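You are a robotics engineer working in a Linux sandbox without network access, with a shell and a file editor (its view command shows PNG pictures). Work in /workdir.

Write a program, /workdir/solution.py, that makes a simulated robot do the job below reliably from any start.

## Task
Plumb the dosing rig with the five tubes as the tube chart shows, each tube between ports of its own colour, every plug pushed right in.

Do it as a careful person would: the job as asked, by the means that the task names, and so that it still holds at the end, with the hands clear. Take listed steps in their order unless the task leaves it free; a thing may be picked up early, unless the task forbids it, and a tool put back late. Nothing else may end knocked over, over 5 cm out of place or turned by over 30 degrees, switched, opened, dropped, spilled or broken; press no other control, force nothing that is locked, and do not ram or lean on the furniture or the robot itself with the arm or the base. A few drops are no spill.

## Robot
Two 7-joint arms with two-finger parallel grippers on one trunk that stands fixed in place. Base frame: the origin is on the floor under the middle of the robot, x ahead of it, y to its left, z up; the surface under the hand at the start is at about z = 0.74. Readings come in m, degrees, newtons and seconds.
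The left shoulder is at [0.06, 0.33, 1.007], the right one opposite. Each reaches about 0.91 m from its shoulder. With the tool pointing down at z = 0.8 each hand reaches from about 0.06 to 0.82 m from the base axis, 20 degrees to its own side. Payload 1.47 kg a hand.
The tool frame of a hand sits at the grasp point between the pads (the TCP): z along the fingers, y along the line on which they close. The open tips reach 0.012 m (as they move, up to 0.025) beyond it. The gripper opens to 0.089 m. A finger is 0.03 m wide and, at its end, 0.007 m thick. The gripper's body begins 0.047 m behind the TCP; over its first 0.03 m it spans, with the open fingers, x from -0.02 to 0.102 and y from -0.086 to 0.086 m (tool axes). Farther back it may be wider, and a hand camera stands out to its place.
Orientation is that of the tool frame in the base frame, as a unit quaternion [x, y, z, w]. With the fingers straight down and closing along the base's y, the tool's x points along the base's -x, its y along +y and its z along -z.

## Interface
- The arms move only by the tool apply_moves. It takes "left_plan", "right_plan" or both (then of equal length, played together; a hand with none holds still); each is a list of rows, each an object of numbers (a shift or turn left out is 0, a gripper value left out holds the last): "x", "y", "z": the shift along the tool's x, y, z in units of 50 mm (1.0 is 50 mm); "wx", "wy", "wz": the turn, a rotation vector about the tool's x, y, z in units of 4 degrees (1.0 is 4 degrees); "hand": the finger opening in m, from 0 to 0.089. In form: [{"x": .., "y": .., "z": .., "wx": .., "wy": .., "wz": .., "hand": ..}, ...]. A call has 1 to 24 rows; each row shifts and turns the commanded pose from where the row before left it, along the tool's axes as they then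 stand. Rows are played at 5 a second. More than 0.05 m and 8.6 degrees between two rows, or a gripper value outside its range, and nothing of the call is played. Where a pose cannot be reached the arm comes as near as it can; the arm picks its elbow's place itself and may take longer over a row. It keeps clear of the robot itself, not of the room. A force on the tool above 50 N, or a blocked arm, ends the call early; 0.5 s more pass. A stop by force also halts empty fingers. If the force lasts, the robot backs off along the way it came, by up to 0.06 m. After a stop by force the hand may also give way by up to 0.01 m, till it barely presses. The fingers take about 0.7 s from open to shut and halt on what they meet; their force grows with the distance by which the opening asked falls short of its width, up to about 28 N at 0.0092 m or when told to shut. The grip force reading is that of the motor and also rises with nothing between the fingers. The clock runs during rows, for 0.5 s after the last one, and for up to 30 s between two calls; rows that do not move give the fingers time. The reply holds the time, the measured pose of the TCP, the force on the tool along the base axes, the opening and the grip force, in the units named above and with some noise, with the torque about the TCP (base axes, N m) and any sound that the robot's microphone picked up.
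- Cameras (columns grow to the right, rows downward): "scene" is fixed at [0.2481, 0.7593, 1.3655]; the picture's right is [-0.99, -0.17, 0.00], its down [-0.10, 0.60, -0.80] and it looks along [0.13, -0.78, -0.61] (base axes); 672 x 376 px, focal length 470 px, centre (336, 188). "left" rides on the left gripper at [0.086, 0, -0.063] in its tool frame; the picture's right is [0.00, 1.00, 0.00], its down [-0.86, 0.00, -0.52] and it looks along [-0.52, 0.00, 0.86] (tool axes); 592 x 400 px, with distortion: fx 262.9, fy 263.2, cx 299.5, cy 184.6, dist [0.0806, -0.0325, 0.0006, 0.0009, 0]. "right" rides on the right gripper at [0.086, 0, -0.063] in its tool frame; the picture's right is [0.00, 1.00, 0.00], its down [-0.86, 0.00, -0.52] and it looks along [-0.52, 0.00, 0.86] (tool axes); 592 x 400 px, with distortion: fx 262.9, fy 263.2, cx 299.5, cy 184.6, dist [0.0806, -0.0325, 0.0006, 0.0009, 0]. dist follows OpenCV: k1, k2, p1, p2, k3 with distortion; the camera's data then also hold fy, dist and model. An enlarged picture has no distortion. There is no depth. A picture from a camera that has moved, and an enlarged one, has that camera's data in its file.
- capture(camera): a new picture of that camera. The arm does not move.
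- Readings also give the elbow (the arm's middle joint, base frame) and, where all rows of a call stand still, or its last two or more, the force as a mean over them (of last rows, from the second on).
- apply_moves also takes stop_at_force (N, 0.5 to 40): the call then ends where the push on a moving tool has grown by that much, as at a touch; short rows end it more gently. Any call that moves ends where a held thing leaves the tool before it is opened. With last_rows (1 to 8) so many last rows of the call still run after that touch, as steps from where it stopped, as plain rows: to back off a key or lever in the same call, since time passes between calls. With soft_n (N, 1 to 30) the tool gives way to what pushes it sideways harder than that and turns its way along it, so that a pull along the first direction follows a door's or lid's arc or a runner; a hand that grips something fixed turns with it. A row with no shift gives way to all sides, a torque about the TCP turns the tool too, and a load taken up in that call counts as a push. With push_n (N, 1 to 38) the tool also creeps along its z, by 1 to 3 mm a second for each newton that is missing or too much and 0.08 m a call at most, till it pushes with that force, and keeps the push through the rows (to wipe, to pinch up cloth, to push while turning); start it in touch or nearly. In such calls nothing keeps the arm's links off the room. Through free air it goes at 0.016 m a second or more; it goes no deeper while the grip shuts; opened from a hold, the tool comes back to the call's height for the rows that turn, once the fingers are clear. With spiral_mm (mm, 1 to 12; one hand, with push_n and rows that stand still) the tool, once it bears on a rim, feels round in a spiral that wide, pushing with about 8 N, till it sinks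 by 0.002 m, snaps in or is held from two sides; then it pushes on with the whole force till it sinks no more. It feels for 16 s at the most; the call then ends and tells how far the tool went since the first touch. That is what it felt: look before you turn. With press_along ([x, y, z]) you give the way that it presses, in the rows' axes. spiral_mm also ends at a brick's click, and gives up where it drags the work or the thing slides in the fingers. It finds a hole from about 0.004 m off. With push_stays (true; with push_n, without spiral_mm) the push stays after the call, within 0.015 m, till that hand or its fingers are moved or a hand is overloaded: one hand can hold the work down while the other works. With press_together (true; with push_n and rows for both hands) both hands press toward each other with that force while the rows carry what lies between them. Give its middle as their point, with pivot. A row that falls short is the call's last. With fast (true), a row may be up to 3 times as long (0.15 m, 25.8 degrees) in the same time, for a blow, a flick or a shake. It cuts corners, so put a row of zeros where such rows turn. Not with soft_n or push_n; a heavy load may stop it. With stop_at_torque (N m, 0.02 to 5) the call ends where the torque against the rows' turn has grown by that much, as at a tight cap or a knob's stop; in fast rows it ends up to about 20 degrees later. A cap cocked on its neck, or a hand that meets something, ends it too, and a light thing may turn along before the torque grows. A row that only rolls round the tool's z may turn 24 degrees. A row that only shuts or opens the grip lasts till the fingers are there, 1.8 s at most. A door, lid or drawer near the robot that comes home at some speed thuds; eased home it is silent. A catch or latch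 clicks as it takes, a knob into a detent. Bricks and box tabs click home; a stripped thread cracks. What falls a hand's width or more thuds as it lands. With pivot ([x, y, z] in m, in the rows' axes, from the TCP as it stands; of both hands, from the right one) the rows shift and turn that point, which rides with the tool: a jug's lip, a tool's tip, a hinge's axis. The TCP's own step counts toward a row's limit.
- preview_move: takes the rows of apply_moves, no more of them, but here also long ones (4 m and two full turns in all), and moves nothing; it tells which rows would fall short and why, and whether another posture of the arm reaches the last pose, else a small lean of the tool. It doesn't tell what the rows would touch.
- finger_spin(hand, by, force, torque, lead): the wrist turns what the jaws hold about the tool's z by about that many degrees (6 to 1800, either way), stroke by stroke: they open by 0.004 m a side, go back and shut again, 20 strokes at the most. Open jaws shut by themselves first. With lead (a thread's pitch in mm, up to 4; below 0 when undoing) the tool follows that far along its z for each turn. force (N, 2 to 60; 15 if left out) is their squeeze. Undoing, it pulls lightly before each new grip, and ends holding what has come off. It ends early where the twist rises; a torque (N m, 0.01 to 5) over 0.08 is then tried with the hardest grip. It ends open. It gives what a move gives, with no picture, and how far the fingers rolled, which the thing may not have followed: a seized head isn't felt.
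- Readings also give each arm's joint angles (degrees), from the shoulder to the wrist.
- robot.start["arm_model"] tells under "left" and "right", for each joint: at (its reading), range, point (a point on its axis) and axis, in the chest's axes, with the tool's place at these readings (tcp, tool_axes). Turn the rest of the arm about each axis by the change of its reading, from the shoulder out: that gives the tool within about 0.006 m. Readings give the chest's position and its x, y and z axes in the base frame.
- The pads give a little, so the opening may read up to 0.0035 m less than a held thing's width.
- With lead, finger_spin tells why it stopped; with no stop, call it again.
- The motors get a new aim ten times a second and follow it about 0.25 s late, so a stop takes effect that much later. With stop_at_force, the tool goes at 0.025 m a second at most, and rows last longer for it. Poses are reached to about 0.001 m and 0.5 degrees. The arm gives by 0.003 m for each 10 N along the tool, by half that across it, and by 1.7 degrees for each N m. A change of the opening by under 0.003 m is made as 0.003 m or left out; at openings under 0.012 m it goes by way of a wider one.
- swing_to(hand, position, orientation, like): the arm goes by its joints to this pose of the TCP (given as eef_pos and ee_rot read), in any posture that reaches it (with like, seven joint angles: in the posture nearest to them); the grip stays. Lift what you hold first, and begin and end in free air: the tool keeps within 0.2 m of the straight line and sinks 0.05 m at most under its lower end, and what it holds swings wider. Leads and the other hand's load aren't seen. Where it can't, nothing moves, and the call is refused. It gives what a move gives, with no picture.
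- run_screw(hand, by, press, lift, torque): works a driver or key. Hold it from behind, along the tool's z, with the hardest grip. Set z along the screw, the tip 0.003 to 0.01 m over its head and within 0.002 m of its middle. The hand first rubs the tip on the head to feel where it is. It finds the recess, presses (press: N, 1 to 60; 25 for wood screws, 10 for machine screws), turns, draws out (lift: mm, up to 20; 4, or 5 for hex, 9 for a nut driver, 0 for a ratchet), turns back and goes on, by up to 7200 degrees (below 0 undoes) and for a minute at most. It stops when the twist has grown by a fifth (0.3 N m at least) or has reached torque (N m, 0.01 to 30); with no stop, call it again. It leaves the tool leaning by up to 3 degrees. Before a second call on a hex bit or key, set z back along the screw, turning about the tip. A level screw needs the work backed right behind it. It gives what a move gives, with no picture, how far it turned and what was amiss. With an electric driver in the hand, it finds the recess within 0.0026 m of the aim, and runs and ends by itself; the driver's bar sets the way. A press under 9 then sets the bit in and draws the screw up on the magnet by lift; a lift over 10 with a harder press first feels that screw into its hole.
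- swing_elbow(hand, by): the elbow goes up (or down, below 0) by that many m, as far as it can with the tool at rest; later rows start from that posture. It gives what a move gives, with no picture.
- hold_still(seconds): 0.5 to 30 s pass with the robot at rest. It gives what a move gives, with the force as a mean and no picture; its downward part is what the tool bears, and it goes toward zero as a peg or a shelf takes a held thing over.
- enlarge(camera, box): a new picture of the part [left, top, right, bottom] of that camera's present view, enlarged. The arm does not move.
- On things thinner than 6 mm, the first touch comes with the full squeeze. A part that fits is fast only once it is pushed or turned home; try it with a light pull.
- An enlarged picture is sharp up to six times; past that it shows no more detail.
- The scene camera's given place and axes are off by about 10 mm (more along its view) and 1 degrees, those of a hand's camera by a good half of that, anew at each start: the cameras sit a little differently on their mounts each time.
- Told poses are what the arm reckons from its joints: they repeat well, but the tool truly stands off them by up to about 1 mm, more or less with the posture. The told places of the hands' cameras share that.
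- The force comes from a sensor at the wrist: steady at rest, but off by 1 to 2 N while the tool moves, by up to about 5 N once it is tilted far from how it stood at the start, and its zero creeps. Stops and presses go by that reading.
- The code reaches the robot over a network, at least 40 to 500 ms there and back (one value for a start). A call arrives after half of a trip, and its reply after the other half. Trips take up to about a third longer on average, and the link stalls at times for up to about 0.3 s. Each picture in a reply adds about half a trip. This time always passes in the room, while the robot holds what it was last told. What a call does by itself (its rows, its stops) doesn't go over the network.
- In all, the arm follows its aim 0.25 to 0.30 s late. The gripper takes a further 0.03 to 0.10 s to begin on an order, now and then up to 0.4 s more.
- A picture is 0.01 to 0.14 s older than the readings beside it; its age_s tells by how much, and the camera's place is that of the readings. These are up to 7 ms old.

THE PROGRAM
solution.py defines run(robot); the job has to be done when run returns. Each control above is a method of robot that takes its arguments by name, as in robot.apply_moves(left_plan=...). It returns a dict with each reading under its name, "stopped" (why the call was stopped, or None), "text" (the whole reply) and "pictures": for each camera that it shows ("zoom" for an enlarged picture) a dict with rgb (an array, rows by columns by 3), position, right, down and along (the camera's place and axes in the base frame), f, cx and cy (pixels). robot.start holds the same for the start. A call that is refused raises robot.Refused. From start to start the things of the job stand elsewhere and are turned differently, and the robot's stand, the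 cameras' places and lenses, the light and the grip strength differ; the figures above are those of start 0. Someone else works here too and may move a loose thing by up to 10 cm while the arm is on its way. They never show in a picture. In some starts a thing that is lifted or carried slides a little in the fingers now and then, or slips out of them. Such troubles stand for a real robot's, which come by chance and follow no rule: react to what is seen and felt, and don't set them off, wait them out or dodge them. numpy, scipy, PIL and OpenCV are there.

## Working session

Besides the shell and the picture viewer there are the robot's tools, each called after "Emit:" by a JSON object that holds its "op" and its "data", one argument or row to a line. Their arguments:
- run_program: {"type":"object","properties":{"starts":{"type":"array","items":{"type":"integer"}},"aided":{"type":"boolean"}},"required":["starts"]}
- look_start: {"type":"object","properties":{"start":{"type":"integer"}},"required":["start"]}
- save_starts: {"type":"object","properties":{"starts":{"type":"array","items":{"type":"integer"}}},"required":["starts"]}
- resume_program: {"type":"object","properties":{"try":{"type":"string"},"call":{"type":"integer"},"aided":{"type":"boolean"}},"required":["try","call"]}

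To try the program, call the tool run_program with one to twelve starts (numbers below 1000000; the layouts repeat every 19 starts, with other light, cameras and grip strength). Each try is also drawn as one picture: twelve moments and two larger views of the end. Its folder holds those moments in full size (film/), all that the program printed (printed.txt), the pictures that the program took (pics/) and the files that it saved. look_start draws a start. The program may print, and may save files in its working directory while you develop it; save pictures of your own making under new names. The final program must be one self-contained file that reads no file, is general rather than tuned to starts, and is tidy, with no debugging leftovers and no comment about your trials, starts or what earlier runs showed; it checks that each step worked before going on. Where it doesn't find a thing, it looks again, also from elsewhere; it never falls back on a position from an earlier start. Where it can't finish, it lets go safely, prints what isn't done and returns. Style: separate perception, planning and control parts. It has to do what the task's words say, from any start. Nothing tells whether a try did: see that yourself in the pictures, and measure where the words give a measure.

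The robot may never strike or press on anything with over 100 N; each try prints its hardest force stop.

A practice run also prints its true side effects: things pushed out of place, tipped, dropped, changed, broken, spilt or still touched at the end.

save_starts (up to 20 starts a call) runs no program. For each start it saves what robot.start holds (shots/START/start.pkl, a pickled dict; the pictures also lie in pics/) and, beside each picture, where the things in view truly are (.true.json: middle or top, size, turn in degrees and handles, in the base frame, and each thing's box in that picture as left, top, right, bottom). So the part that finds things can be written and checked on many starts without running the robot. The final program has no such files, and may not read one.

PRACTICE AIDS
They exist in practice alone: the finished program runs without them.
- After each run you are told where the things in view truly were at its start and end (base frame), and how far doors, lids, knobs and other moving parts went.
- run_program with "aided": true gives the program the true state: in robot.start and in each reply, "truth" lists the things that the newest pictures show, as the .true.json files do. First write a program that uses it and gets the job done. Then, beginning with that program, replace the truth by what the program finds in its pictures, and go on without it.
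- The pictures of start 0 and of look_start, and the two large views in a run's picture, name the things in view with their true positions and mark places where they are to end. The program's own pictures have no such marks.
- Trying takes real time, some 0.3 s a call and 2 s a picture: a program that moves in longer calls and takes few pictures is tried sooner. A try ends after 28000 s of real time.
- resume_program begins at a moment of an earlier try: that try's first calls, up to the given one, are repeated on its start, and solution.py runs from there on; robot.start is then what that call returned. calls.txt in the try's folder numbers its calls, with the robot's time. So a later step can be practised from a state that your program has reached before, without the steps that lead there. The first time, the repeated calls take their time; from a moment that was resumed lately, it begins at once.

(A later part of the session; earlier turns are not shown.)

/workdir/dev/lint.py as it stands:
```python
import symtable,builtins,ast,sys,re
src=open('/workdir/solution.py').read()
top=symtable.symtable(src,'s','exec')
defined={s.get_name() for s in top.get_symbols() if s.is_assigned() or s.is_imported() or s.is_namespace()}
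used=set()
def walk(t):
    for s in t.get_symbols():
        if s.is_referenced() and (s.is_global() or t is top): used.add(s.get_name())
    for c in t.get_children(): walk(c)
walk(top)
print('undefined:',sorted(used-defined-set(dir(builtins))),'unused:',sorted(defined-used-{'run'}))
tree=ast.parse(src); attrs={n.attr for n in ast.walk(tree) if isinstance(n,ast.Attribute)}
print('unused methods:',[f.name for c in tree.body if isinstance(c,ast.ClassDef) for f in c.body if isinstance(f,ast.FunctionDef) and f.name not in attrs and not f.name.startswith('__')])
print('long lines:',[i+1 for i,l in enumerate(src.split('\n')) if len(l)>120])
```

Emit:
{"op": "run_program", "data": {
  "starts": [19994,20013,20032,19992,20011,20006,20025,19990,20009,19988,20000,20002],
  "aided": true
}}

```text
start 19994: the program ran to its end; ended at 1185 s after 562 calls; force stops 0; side effects: none; picture: runs/048_start19994/film.png
truly, at the start (base frame, m): green tube middle [0.243, 0.06, 0.743]; green tube plug middle [0.237, 0.217, 0.747], turned -178.0 degrees; green tube plug middle [0.251, -0.097, 0.747], turned 3.0 degrees; blue tube middle [0.276, -0.118, 0.743]; blue tube plug middle [0.278, 0.039, 0.747], turned 175.0 degrees; blue tube plug middle [0.275, -0.275, 0.747], turned 6.0 degrees; green tube middle [0.371, 0.091, 0.743]; green tube plug middle [0.333, 0.243, 0.748], turned -171.0 degrees; green tube plug middle [0.404, -0.063, 0.748], turned 14.0 degrees; blue tube middle [0.352, -0.112, 0.743]; blue tube plug middle [0.349, 0.045, 0.747], turned 177.0 degrees; blue tube plug middle [0.356, -0.269, 0.747], turned 6.0 degrees; yellow tube middle [0.418, -0.089, 0.743]; yellow tube plug middle [0.4, 0.067, 0.747], turned -177.0 degrees; yellow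 tube plug middle [0.433, -0.245, 0.747], turned 9.0 degrees; tube chart middle [0.698, -0.046, 0.873], turned -96.0 degrees
truly, at the end (base frame, m): green tube middle [0.482, 0.086, 0.89]; green tube plug middle [0.48, 0.155, 0.816], turned 16.0 degrees; green tube plug middle [0.478, 0.008, 0.806], turned -143.0 degrees; blue tube middle [0.487, -0.178, 0.882]; blue tube plug middle [0.478, -0.118, 0.806], turned -39.0 degrees; blue tube plug middle [0.492, -0.215, 0.79], turned 173.0 degrees; green tube middle [0.483, -0.133, 0.882]; green tube plug middle [0.478, -0.076, 0.806], turned 2.0 degrees; green tube plug middle [0.492, -0.175, 0.79], turned 84.0 degrees; blue tube middle [0.486, 0.024, 0.894]; blue tube plug middle [0.48, 0.08, 0.816], turned 11.0 degrees; blue tube plug middle [0.478, -0.034, 0.806], turned -152.0 degrees; yellow tube middle [0.49, -0.281, 0.891]; yellow tube plug middle [0.484, -0.345, 0.83], turned 52.0 degrees; yellow tube plug middle [0.492, -0.255, 0.79], turned 148.0 degrees; rubbing finger middle [0.35, 0.62, 0.778], turned -90.0 degrees
all ten plugs are home
calls 561 wall 1616 cpu 208

start 20013: the program ran to its end; ended at 1121 s after 566 calls; force stops 0; side effects: none; picture: runs/048_start20013/film.png
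truly, at the start (base frame, m): green tube middle [0.243, 0.06, 0.743]; green tube plug middle [0.237, 0.217, 0.747], turned -178.0 degrees; green tube plug middle [0.251, -0.097, 0.747], turned 3.0 degrees; blue tube middle [0.276, -0.118, 0.743]; blue tube plug middle [0.278, 0.039, 0.747], turned 175.0 degrees; blue tube plug middle [0.275, -0.275, 0.747], turned 6.0 degrees; green tube middle [0.371, 0.091, 0.743]; green tube plug middle [0.333, 0.243, 0.748], turned -171.0 degrees; green tube plug middle [0.404, -0.063, 0.748], turned 14.0 degrees; blue tube middle [0.352, -0.112, 0.743]; blue tube plug middle [0.349, 0.045, 0.747], turned 177.0 degrees; blue tube plug middle [0.356, -0.269, 0.747], turned 6.0 degrees; yellow tube middle [0.418, -0.089, 0.743]; yellow tube plug middle [0.4, 0.067, 0.747], turned -177.0 degrees; yellow tube plug middle [0.433, -0.245, 0.747], turned 9.0 degrees; tube chart middle [0.698, -0.046, 0.873], turned -96.0 degrees
truly, at the end (base frame, m): green tube middle [0.481, 0.085, 0.891]; green tube plug middle [0.479, 0.155, 0.816], turned -2.0 degrees; green tube plug middle [0.478, 0.008, 0.806], turned -144.0 degrees; blue tube middle [0.489, -0.178, 0.882]; blue tube plug middle [0.478, -0.118, 0.806], turned -32.0 degrees; blue tube plug middle [0.492, -0.215, 0.79], turned 169.0 degrees; green tube middle [0.485, -0.133, 0.882]; green tube plug middle [0.478, -0.076, 0.806], turned -15.0 degrees; green tube plug middle [0.492, -0.175, 0.79], turned 127.0 degrees; blue tube middle [0.486, 0.023, 0.895]; blue tube plug middle [0.48, 0.08, 0.816], turned 17.0 degrees; blue tube plug middle [0.478, -0.034, 0.806], turned -155.0 degrees; yellow tube middle [0.489, -0.281, 0.891]; yellow tube plug middle [0.484, -0.345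, 0.83], turned 51.0 degrees; yellow tube plug middle [0.492, -0.255, 0.79], turned 160.0 degrees; rubbing finger middle [0.35, 0.62, 0.778], turned -90.0 degrees
all ten plugs are home
calls 564 wall 1620 cpu 214

start 20032: the program ran to its end; ended at 1322 s after 662 calls; force stops 0; side effects: none; picture: runs/048_start20032/film.png
truly, at the start (base frame, m): green tube middle [0.243, 0.06, 0.743]; green tube plug middle [0.251, -0.097, 0.747], turned 3.0 degrees; blue tube middle [0.276, -0.119, 0.743]; blue tube plug middle [0.278, 0.038, 0.747], turned 175.0 degrees; blue tube plug middle [0.275, -0.276, 0.747], turned 6.0 degrees; green tube middle [0.371, 0.091, 0.743]; green tube plug middle [0.333, 0.243, 0.748], turned -171.0 degrees; green tube plug middle [0.404, -0.063, 0.748], turned 14.0 degrees; blue tube middle [0.352, -0.112, 0.743]; blue tube plug middle [0.349, 0.045, 0.747], turned 177.0 degrees; blue tube plug middle [0.355, -0.269, 0.747], turned 6.0 degrees; yellow tube middle [0.418, -0.089, 0.743]; yellow tube plug middle [0.4, 0.067, 0.747], turned -177.0 degrees; yellow tube plug middle [0.433, -0.245, 0.747], turned 9.0 degrees; white felt pad middle [0.505, -0.58, 0.755], turned -92.0 degrees; white felt pad middle [0.43, -0.58, 0.755], turned -87.0 degrees
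truly, at the end (base frame, m): green tube middle [0.482, 0.087, 0.89]; green tube plug middle [0.48, 0.155, 0.816], turned 42.0 degrees; green tube plug middle [0.478, 0.008, 0.806], turned -147.0 degrees; blue tube middle [0.488, -0.179, 0.881]; blue tube plug middle [0.478, -0.118, 0.806], turned -41.0 degrees; blue tube plug middle [0.492, -0.215, 0.79], turned 139.0 degrees; green tube middle [0.485, -0.133, 0.882]; green tube plug middle [0.478, -0.076, 0.806], turned -1.0 degrees; green tube plug middle [0.492, -0.175, 0.79], turned 94.0 degrees; blue tube middle [0.486, 0.026, 0.894]; blue tube plug middle [0.48, 0.08, 0.816], turned 59.0 degrees; blue tube plug middle [0.478, -0.034, 0.806], turned -156.0 degrees; yellow tube middle [0.49, -0.281, 0.891]; yellow tube plug middle [0.484, -0.345, 0.83], turned 46.0 degrees; yellow tube plug middle [0.492, -0.255, 0.79], turned 162.0 degrees; rubbing finger middle [0.35, 0.62, 0.778], turned -90.0 degrees
setback: the green plug does not show between the fingers
all ten plugs are home
calls 661 wall 1906 cpu 288

start 19992: the program ran to its end; ended at 1202 s after 580 calls; force stops 0; side effects: none; picture: runs/048_start19992/film.png
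truly, at the start (base frame, m): green tube middle [0.238, 0.124, 0.743]; green tube plug middle [0.263, 0.279, 0.747], turned 170.0 degrees; green tube plug middle [0.215, -0.031, 0.747], turned -8.0 degrees; blue tube middle [0.266, 0.008, 0.743]; blue tube plug middle [0.259, 0.165, 0.747], turned 178.0 degrees; blue tube plug middle [0.274, -0.148, 0.747], turned 9.0 degrees; green tube middle [0.302, 0.213, 0.743]; green tube plug middle [0.309, 0.37, 0.747], turned 177.0 degrees; green tube plug middle [0.297, 0.057, 0.747], turned -1.0 degrees; blue tube middle [0.361, -0.02, 0.743]; blue tube plug middle [0.366, 0.137, 0.747], turned 175.0 degrees; blue tube plug middle [0.356, -0.177, 0.747], turned 3.0 degrees; yellow tube middle [0.427, 0.069, 0.743]; yellow tube plug middle [0.423, 0.226, 0.747], turned 175.0 degrees; yellow tube plug middle [0.432, -0.088, 0.747], turned 6.0 degrees; purple carpet specimen middle [0.36, 0.525, 0.745], turned -92.0 degrees
truly, at the end (base frame, m): green tube middle [0.481, 0.227, 0.891]; green tube plug middle [0.48, 0.305, 0.816], turned -51.0 degrees; green tube plug middle [0.478, 0.158, 0.806], turned 176.0 degrees; blue tube middle [0.484, 0.173, 0.895]; blue tube plug middle [0.48, 0.23, 0.816], turned 29.0 degrees; blue tube plug middle [0.478, 0.116, 0.806], turned -144.0 degrees; green tube middle [0.486, 0.027, 0.882]; green tube plug middle [0.492, -0.025, 0.79], turned -156.0 degrees; blue tube middle [0.494, -0.028, 0.881]; blue tube plug middle [0.478, 0.032, 0.806], turned -25.0 degrees; blue tube plug middle [0.492, -0.065, 0.79], turned 137.0 degrees; yellow tube middle [0.488, -0.13, 0.89]; yellow tube plug middle [0.492, -0.105, 0.79], turned 8.0 degrees; yellow tube plug middle [0.484, -0.195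, 0.83], turned -128.0 degrees; pressure bar middle [0.28, -0.595, 0.754], turned -88.0 degrees; hold-down frame middle [0.263, 0.54, 0.744], turned -89.0 degrees
all ten plugs are home
calls 580 wall 1651 cpu 212

start 20011: the program ran to its end; ended at 1364 s after 604 calls; force stops 0; side effects: none; picture: runs/048_start20011/film.png
truly, at the start (base frame, m): green tube middle [0.238, 0.124, 0.743]; green tube plug middle [0.263, 0.279, 0.747], turned 170.0 degrees; green tube plug middle [0.215, -0.031, 0.747], turned -8.0 degrees; blue tube middle [0.266, 0.008, 0.743]; blue tube plug middle [0.259, 0.165, 0.747], turned 178.0 degrees; blue tube plug middle [0.274, -0.148, 0.747], turned 9.0 degrees; green tube middle [0.302, 0.213, 0.743]; green tube plug middle [0.309, 0.37, 0.747], turned 177.0 degrees; green tube plug middle [0.297, 0.057, 0.747], turned -1.0 degrees; blue tube middle [0.361, -0.02, 0.743]; blue tube plug middle [0.366, 0.137, 0.747], turned 175.0 degrees; blue tube plug middle [0.356, -0.177, 0.747], turned 3.0 degrees; yellow tube middle [0.427, 0.069, 0.743]; yellow tube plug middle [0.423, 0.226, 0.747], turned 175.0 degrees; yellow tube plug middle [0.432, -0.088, 0.747], turned 6.0 degrees; tube chart middle [0.722, 0.167, 0.873], turned -86.0 degrees
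truly, at the end (base frame, m): green tube middle [0.485, 0.029, 0.882]; green tube plug middle [0.477, 0.074, 0.806], turned 82.0 degrees; green tube plug middle [0.492, -0.025, 0.79], turned -153.0 degrees; blue tube middle [0.495, -0.014, 0.882]; blue tube plug middle [0.478, 0.032, 0.806], turned 38.0 degrees; blue tube plug middle [0.492, -0.065, 0.79], turned -134.0 degrees; green tube middle [0.481, 0.228, 0.891]; green tube plug middle [0.48, 0.305, 0.816], turned -56.0 degrees; green tube plug middle [0.478, 0.158, 0.806], turned -180.0 degrees; blue tube middle [0.486, 0.174, 0.895]; blue tube plug middle [0.48, 0.23, 0.816], turned 16.0 degrees; blue tube plug middle [0.478, 0.116, 0.806], turned -128.0 degrees; yellow tube middle [0.491, -0.132, 0.891]; yellow tube plug middle [0.492, -0.105, 0.79], turned -39.0 degrees; yellow tube plug middle [0.484, -0.195, 0.83], turned -132.0 degrees; pressure bar middle [0.28, -0.595, 0.754], turned -88.0 degrees
setback: the plug slipped out of the fingers
all ten plugs are home
calls 601 wall 1750 cpu 246

start 20006: the program ran to its end; ended at 1274 s after 596 calls; force stops 0; side effects: none; picture: runs/048_start20006/film.png
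truly, at the start (base frame, m): green tube middle [0.387, -0.066, 0.746]; green tube plug middle [0.325, 0.079, 0.747], turned 19.0 degrees; green tube plug middle [0.451, -0.21, 0.748], turned -154.0 degrees; blue tube middle [0.337, -0.209, 0.743]; blue tube plug middle [0.333, -0.052, 0.747], turned 175.0 degrees; blue tube plug middle [0.341, -0.366, 0.747], turned 11.0 degrees; green tube middle [0.384, -0.022, 0.743]; green tube plug middle [0.395, 0.134, 0.747], turned -178.0 degrees; green tube plug middle [0.35, -0.175, 0.747], turned -17.0 degrees; blue tube middle [0.442, -0.177, 0.744]; blue tube plug middle [0.38, -0.035, 0.752], turned -155.0 degrees; blue tube plug middle [0.463, -0.33, 0.747], turned -2.0 degrees; yellow tube middle [0.472, 0.058, 0.743]; yellow tube plug middle [0.471, 0.215, 0.747], turned 170.0 degrees; yellow tube plug middle [0.474, -0.099, 0.747], turned 4.0 degrees; purple carpet specimen middle [0.41, 0.425, 0.745], turned -92.0 degrees
truly, at the end (base frame, m): green tube middle [0.525, 0.127, 0.889]; green tube plug middle [0.53, 0.205, 0.816], turned 119.0 degrees; green tube plug middle [0.528, 0.058, 0.806], turned 7.0 degrees; blue tube middle [0.537, 0.075, 0.894]; blue tube plug middle [0.53, 0.13, 0.816], turned 36.0 degrees; blue tube plug middle [0.528, 0.016, 0.806], turned -143.0 degrees; green tube middle [0.539, -0.07, 0.882]; green tube plug middle [0.528, -0.026, 0.806], turned 35.0 degrees; green tube plug middle [0.542, -0.125, 0.79], turned -147.0 degrees; blue tube middle [0.535, -0.128, 0.881]; blue tube plug middle [0.528, -0.068, 0.806], turned -12.0 degrees; blue tube plug middle [0.542, -0.165, 0.79], turned 126.0 degrees; yellow tube middle [0.539, -0.23, 0.89]; yellow tube plug middle [0.534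, -0.295, 0.83], turned 48.0 degrees; yellow tube plug middle [0.542, -0.205, 0.79], turned -174.0 degrees; pressure bar middle [0.33, -0.695, 0.754], turned -88.0 degrees
all ten plugs are home
calls 596 wall 1682 cpu 196

start 20025: the program ran to its end; ended at 1308 s after 592 calls; force stops 1, the hardest at 50 N; side effects: none; picture: runs/048_start20025/film.png
truly, at the start (base frame, m): green tube middle [0.387, -0.066, 0.746]; green tube plug middle [0.325, 0.079, 0.747], turned 19.0 degrees; green tube plug middle [0.451, -0.21, 0.748], turned -154.0 degrees; blue tube middle [0.337, -0.209, 0.743]; blue tube plug middle [0.333, -0.052, 0.747], turned 175.0 degrees; blue tube plug middle [0.341, -0.366, 0.747], turned 11.0 degrees; green tube middle [0.384, -0.022, 0.743]; green tube plug middle [0.395, 0.134, 0.747], turned -178.0 degrees; green tube plug middle [0.35, -0.175, 0.747], turned -17.0 degrees; blue tube middle [0.442, -0.177, 0.744]; blue tube plug middle [0.38, -0.035, 0.752], turned -155.0 degrees; blue tube plug middle [0.463, -0.33, 0.747], turned -2.0 degrees; yellow tube middle [0.472, 0.058, 0.743]; yellow tube plug middle [0.471, 0.215, 0.747], turned 170.0 degrees; yellow tube plug middle [0.474, -0.099, 0.747], turned 4.0 degrees; red carpet specimen middle [0.405, -0.53, 0.757], turned -88.0 degrees
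truly, at the end (base frame, m): green tube middle [0.534, 0.128, 0.891]; green tube plug middle [0.53, 0.205, 0.816], turned -58.0 degrees; green tube plug middle [0.528, 0.058, 0.806], turned -149.0 degrees; blue tube middle [0.533, 0.064, 0.894]; blue tube plug middle [0.53, 0.13, 0.816], turned -22.0 degrees; blue tube plug middle [0.528, 0.016, 0.806], turned 157.0 degrees; green tube middle [0.54, -0.07, 0.882]; green tube plug middle [0.528, -0.026, 0.806], turned 48.0 degrees; green tube plug middle [0.542, -0.125, 0.79], turned -155.0 degrees; blue tube middle [0.537, -0.127, 0.882]; blue tube plug middle [0.528, -0.068, 0.806], turned -22.0 degrees; blue tube plug middle [0.542, -0.165, 0.79], turned 146.0 degrees; yellow tube middle [0.538, -0.229, 0.89]; yellow tube plug middle [0.534, -0.295, 0.83], turned 55.0 degrees; yellow tube plug middle [0.542, -0.205, 0.79], turned -162.0 degrees; pressure bar middle [0.33, -0.695, 0.754], turned -88.0 degrees
a push was cut short: stopped in row 3 (left hand): the force on the tool passed its limit at 50 N (the readings are from after the stop); the commanded pose is now the measured one
all ten plugs are home
calls 591 wall 1679 cpu 205

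start 19990: the program ran to its end; ended at 1194 s after 554 calls; force stops 0; side effects: none; picture: runs/048_start19990/film.png
truly, at the start (base frame, m): green tube middle [0.281, 0.056, 0.743]; green tube plug middle [0.218, 0.199, 0.747], turned -151.0 degrees; green tube plug middle [0.326, -0.094, 0.747], turned 13.0 degrees; blue tube middle [0.275, -0.098, 0.743]; blue tube plug middle [0.265, 0.059, 0.747], turned 178.0 degrees; blue tube plug middle [0.285, -0.255, 0.747], turned 11.0 degrees; green tube middle [0.256, 0.106, 0.745]; green tube plug middle [0.339, 0.238, 0.747], turned -38.0 degrees; green tube plug middle [0.196, -0.038, 0.747], turned 164.0 degrees; blue tube middle [0.363, 0.034, 0.743]; blue tube plug middle [0.344, 0.19, 0.747], turned -178.0 degrees; blue tube plug middle [0.382, -0.122, 0.747], turned 17.0 degrees; yellow tube middle [0.402, 0.139, 0.743]; yellow tube plug middle [0.421, 0.295, 0.747], turned 153.0 degrees; yellow tube plug middle [0.389, -0.017, 0.747], turned 5.0 degrees; purple carpet specimen middle [0.36, 0.525, 0.745], turned -92.0 degrees
truly, at the end (base frame, m): green tube middle [0.481, 0.228, 0.891]; green tube plug middle [0.48, 0.305, 0.816], turned -52.0 degrees; green tube plug middle [0.477, 0.158, 0.806], turned -169.0 degrees; blue tube middle [0.495, -0.012, 0.882]; blue tube plug middle [0.478, 0.032, 0.806], turned 61.0 degrees; blue tube plug middle [0.492, -0.065, 0.79], turned -143.0 degrees; green tube middle [0.486, 0.028, 0.882]; green tube plug middle [0.477, 0.074, 0.806], turned 104.0 degrees; green tube plug middle [0.492, -0.025, 0.79], turned 177.0 degrees; blue tube middle [0.486, 0.175, 0.894]; blue tube plug middle [0.48, 0.23, 0.816], turned 20.0 degrees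; blue tube plug middle [0.478, 0.116, 0.806], turned -130.0 degrees; yellow tube middle [0.485, -0.132, 0.89]; yellow tube plug middle [0.492, -0.105, 0.79], turned 76.0 degrees; yellow tube plug middle [0.484, -0.195, 0.83], turned 152.0 degrees; pressure bar middle [0.28, -0.595, 0.754], turned -88.0 degrees
all ten plugs are home
calls 552 wall 1634 cpu 202

start 20009: the program ran to its end; ended at 1102 s after 551 calls; force stops 0; side effects: none; picture: runs/048_start20009/film.png
truly, at the start (base frame, m): green tube middle [0.281, 0.056, 0.743]; green tube plug middle [0.218, 0.199, 0.747], turned -151.0 degrees; green tube plug middle [0.326, -0.094, 0.747], turned 13.0 degrees; blue tube middle [0.275, -0.098, 0.743]; blue tube plug middle [0.265, 0.059, 0.747], turned 178.0 degrees; blue tube plug middle [0.285, -0.255, 0.747], turned 11.0 degrees; green tube middle [0.257, 0.105, 0.745]; green tube plug middle [0.339, 0.238, 0.747], turned -38.0 degrees; green tube plug middle [0.196, -0.039, 0.747], turned 164.0 degrees; blue tube middle [0.363, 0.034, 0.743]; blue tube plug middle [0.345, 0.19, 0.747], turned -179.0 degrees; blue tube plug middle [0.382, -0.122, 0.747], turned 17.0 degrees; yellow tube middle [0.402, 0.139, 0.743]; yellow tube plug middle [0.421, 0.295, 0.747], turned 153.0 degrees; yellow tube plug middle [0.389, -0.017, 0.747], turned 5.0 degrees; tube chart middle [0.69, 0.148, 0.873], turned -80.0 degrees
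truly, at the end (base frame, m): green tube middle [0.483, 0.227, 0.891]; green tube plug middle [0.48, 0.305, 0.816], turned -45.0 degrees; green tube plug middle [0.478, 0.158, 0.806], turned -173.0 degrees; blue tube middle [0.487, 0.174, 0.894]; blue tube plug middle [0.48, 0.23, 0.816], turned 5.0 degrees; blue tube plug middle [0.478, 0.116, 0.806], turned -141.0 degrees; green tube middle [0.483, 0.026, 0.882]; green tube plug middle [0.478, 0.074, 0.806], turned 100.0 degrees; green tube plug middle [0.492, -0.025, 0.79], turned -178.0 degrees; blue tube middle [0.495, -0.029, 0.88]; blue tube plug middle [0.478, 0.032, 0.806], turned -28.0 degrees; blue tube plug middle [0.492, -0.065, 0.79], turned 133.0 degrees; yellow tube middle [0.482, -0.134, 0.891]; yellow tube plug middle [0.491, -0.105, 0.79], turned 111.0 degrees; yellow tube plug middle [0.484, -0.195, 0.83], turned 158.0 degrees; pressure bar middle [0.28, -0.595, 0.754], turned -88.0 degrees
all ten plugs are home
calls 549 wall 1537 cpu 189

start 19988: the program ran to its end; ended at 1411 s after 600 calls; force stops 0; side effects: none; picture: runs/048_start19988/film.png
truly, at the start (base frame, m): green tube middle [0.272, 0.068, 0.744]; green tube plug middle [0.291, 0.224, 0.747], turned -7.0 degrees; green tube plug middle [0.25, -0.087, 0.748], turned -175.0 degrees; blue tube middle [0.26, -0.07, 0.743]; blue tube plug middle [0.254, 0.087, 0.747], turned 173.0 degrees; blue tube plug middle [0.268, -0.227, 0.747], turned 22.0 degrees; green tube middle [0.332, 0.103, 0.743]; green tube plug middle [0.334, 0.26, 0.747], turned 177.0 degrees; green tube plug middle [0.331, -0.054, 0.747], turned 1.0 degrees; blue tube middle [0.339, -0.037, 0.743]; blue tube plug middle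 [0.346, 0.12, 0.747], turned 173.0 degrees; blue tube plug middle [0.333, -0.194, 0.747], turned 4.0 degrees; yellow tube middle [0.391, 0.171, 0.743]; yellow tube plug middle [0.382, 0.328, 0.747], turned 177.0 degrees; yellow tube plug middle [0.401, 0.014, 0.747], turned 8.0 degrees; tube chart middle [0.722, 0.041, 0.873], turned -103.0 degrees
truly, at the end (base frame, m): green tube middle [0.49, 0.016, 0.882]; green tube plug middle [0.478, 0.074, 0.806], turned -20.0 degrees; green tube plug middle [0.492, -0.025, 0.791], turned 101.0 degrees; blue tube middle [0.482, 0.174, 0.894]; blue tube plug middle [0.478, 0.116, 0.806], turned 6.0 degrees; blue tube plug middle [0.48, 0.23, 0.816], turned -139.0 degrees; green tube middle [0.482, 0.237, 0.89]; green tube plug middle [0.48, 0.305, 0.816], turned 34.0 degrees; green tube plug middle [0.478, 0.158, 0.806], turned -144.0 degrees; blue tube middle [0.49, -0.013, 0.882]; blue tube plug middle [0.478, 0.032, 0.806], turned 94.0 degrees; blue tube plug middle [0.492, -0.065, 0.79], turned -147.0 degrees; yellow tube middle [0.488, -0.13, 0.89]; yellow tube plug middle [0.484, -0.195, 0.83], turned 47.0 degrees; yellow tube plug middle [0.492, -0.105, 0.79], turned -154.0 degrees; pressure bar middle [0.28, -0.595, 0.754], turned -88.0 degrees
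setback: the plug slipped out of the fingers
press 0
all ten plugs are home
calls 600 wall 1768 cpu 228

start 20000: the program ran to its end; ended at 1269 s after 556 calls; force stops 0; side effects: none; picture: runs/048_start20000/film.png
truly, at the start (base frame, m): green tube middle [0.239, 0.269, 0.743]; green tube plug middle [0.251, 0.426, 0.747], turned 176.0 degrees; green tube plug middle [0.23, 0.112, 0.747], turned -3.0 degrees; blue tube middle [0.312, -0.059, 0.743]; blue tube plug middle [0.282, 0.094, 0.747], turned -163.0 degrees; blue tube plug middle [0.318, -0.215, 0.747], turned -2.0 degrees; green tube middle [0.343, 0.163, 0.743]; green tube plug middle [0.348, 0.32, 0.747], turned 177.0 degrees; green tube plug middle [0.335, 0.006, 0.747], turned -5.0 degrees; blue tube middle [0.357, 0.068, 0.743]; blue tube plug middle [0.36, 0.225, 0.747], turned 174.0 degrees; blue tube plug middle [0.354, -0.089, 0.747], turned 6.0 degrees; yellow tube middle [0.39, 0.205, 0.743]; yellow tube plug middle [0.383, 0.361, 0.747], turned 176.0 degrees; yellow tube plug middle [0.398, 0.048, 0.747], turned 7.0 degrees; purple carpet specimen middle [0.36, 0.575, 0.745], turned -92.0 degrees
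truly, at the end (base frame, m): green tube middle [0.485, 0.285, 0.89]; green tube plug middle [0.48, 0.355, 0.816], turned -14.0 degrees; green tube plug middle [0.478, 0.208, 0.806], turned -137.0 degrees; blue tube middle [0.484, 0.223, 0.894]; blue tube plug middle [0.478, 0.166, 0.806], turned -7.0 degrees; blue tube plug middle [0.48, 0.28, 0.816], turned -125.0 degrees; green tube middle [0.49, 0.067, 0.882]; green tube plug middle [0.478, 0.124, 0.806], turned -9.0 degrees; green tube plug middle [0.492, 0.025, 0.79], turned 110.0 degrees; blue tube middle [0.494, 0.04, 0.881]; blue tube plug middle [0.478, 0.082, 0.806], turned 90.0 degrees; blue tube plug middle [0.492, -0.015, 0.79], turned -141.0 degrees; yellow tube middle [0.497, -0.097, 0.893]; yellow tube plug middle [0.492, -0.055, 0.79], turned -14.0 degrees; yellow tube plug middle [0.484, -0.145, 0.83], turned 97.0 degrees; hold-down frame middle [0.263, 0.59, 0.744], turned -89.0 degrees
all ten plugs are home
calls 555 wall 1753 cpu 222

start 20002: the program ran to its end; ended at 1343 s after 587 calls; force stops 0; side effects: none; picture: runs/048_start20002/film.png
truly, at the start (base frame, m): green tube middle [0.282, 0.049, 0.743]; green tube plug middle [0.297, 0.205, 0.747], turned 174.0 degrees; green tube plug middle [0.27, -0.108, 0.747], turned -4.0 degrees; blue tube middle [0.272, -0.07, 0.75]; blue tube plug middle [0.33, 0.072, 0.747], turned -35.0 degrees; blue tube plug middle [0.265, -0.224, 0.747], turned -170.0 degrees; green tube middle [0.377, 0.099, 0.743]; green tube plug middle [0.397, 0.255, 0.747], turned 172.0 degrees; green tube plug middle [0.359, -0.057, 0.747], turned -6.0 degrees; blue tube middle [0.282, 0.004, 0.747]; blue tube plug middle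 [0.336, 0.15, 0.748], turned -21.0 degrees; blue tube plug middle [0.202, -0.12, 0.717], turned -142.0 degrees; yellow tube middle [0.446, 0.084, 0.743]; yellow tube plug middle [0.44, 0.241, 0.747], turned 175.0 degrees; yellow tube plug middle [0.453, -0.073, 0.747], turned 6.0 degrees; tube chart middle [0.748, 0.034, 0.873], turned -101.0 degrees
truly, at the end (base frame, m): green tube middle [0.529, 0.137, 0.89]; green tube plug middle [0.529, 0.205, 0.816], turned 47.0 degrees; green tube plug middle [0.528, 0.058, 0.806], turned -167.0 degrees; blue tube middle [0.529, -0.119, 0.882]; blue tube plug middle [0.528, -0.068, 0.806], turned 142.0 degrees; blue tube plug middle [0.542, -0.165, 0.79], turned 4.0 degrees; green tube middle [0.536, -0.083, 0.882]; green tube plug middle [0.528, -0.026, 0.806], turned -13.0 degrees; green tube plug middle [0.542, -0.125, 0.79], turned 111.0 degrees; blue tube middle [0.534, 0.066, 0.894]; blue tube plug middle [0.53, 0.13, 0.816], turned -26.0 degrees; blue tube plug middle [0.528, 0.016, 0.806], turned -141.0 degrees; yellow tube middle [0.539, -0.23, 0.89]; yellow tube plug middle [0.534, -0.295, 0.83], turned 51.0 degrees; yellow tube plug middle [0.542, -0.205, 0.79], turned -173.0 degrees; pressure bar middle [0.33, -0.695, 0.754], turned -88.0 degrees
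all ten plugs are home
calls 586 wall 1776 cpu 207
```

```bash
cd /workdir && cat build.sh && ./build.sh final && wc -l solution.py && grep -n -i "debug\|notes\|truth\|open(" solution.py | head -20
```

```text
#!/bin/bash
cd /workdir
python3 - <<'P'
parts=['p0','p1','p1b','p1c','p2','p2b','p3','p3b','p4']
open('dev/core.py','w').write('\n\n\n'.join(open(f'src/{p}.py').read().strip('\n') for p in parts)+'\n')
P
if [ "$1" = final ]; then cp dev/core.py solution.py; else cat dev/core.py $1 src/dbg.py > solution.py; fi
python3 -m py_compile solution.py && wc -l solution.py
python3 dev/lint.py
2319 solution.py
undefined: [] unused: []
unused methods: []
long lines: []
2319 solution.py
```

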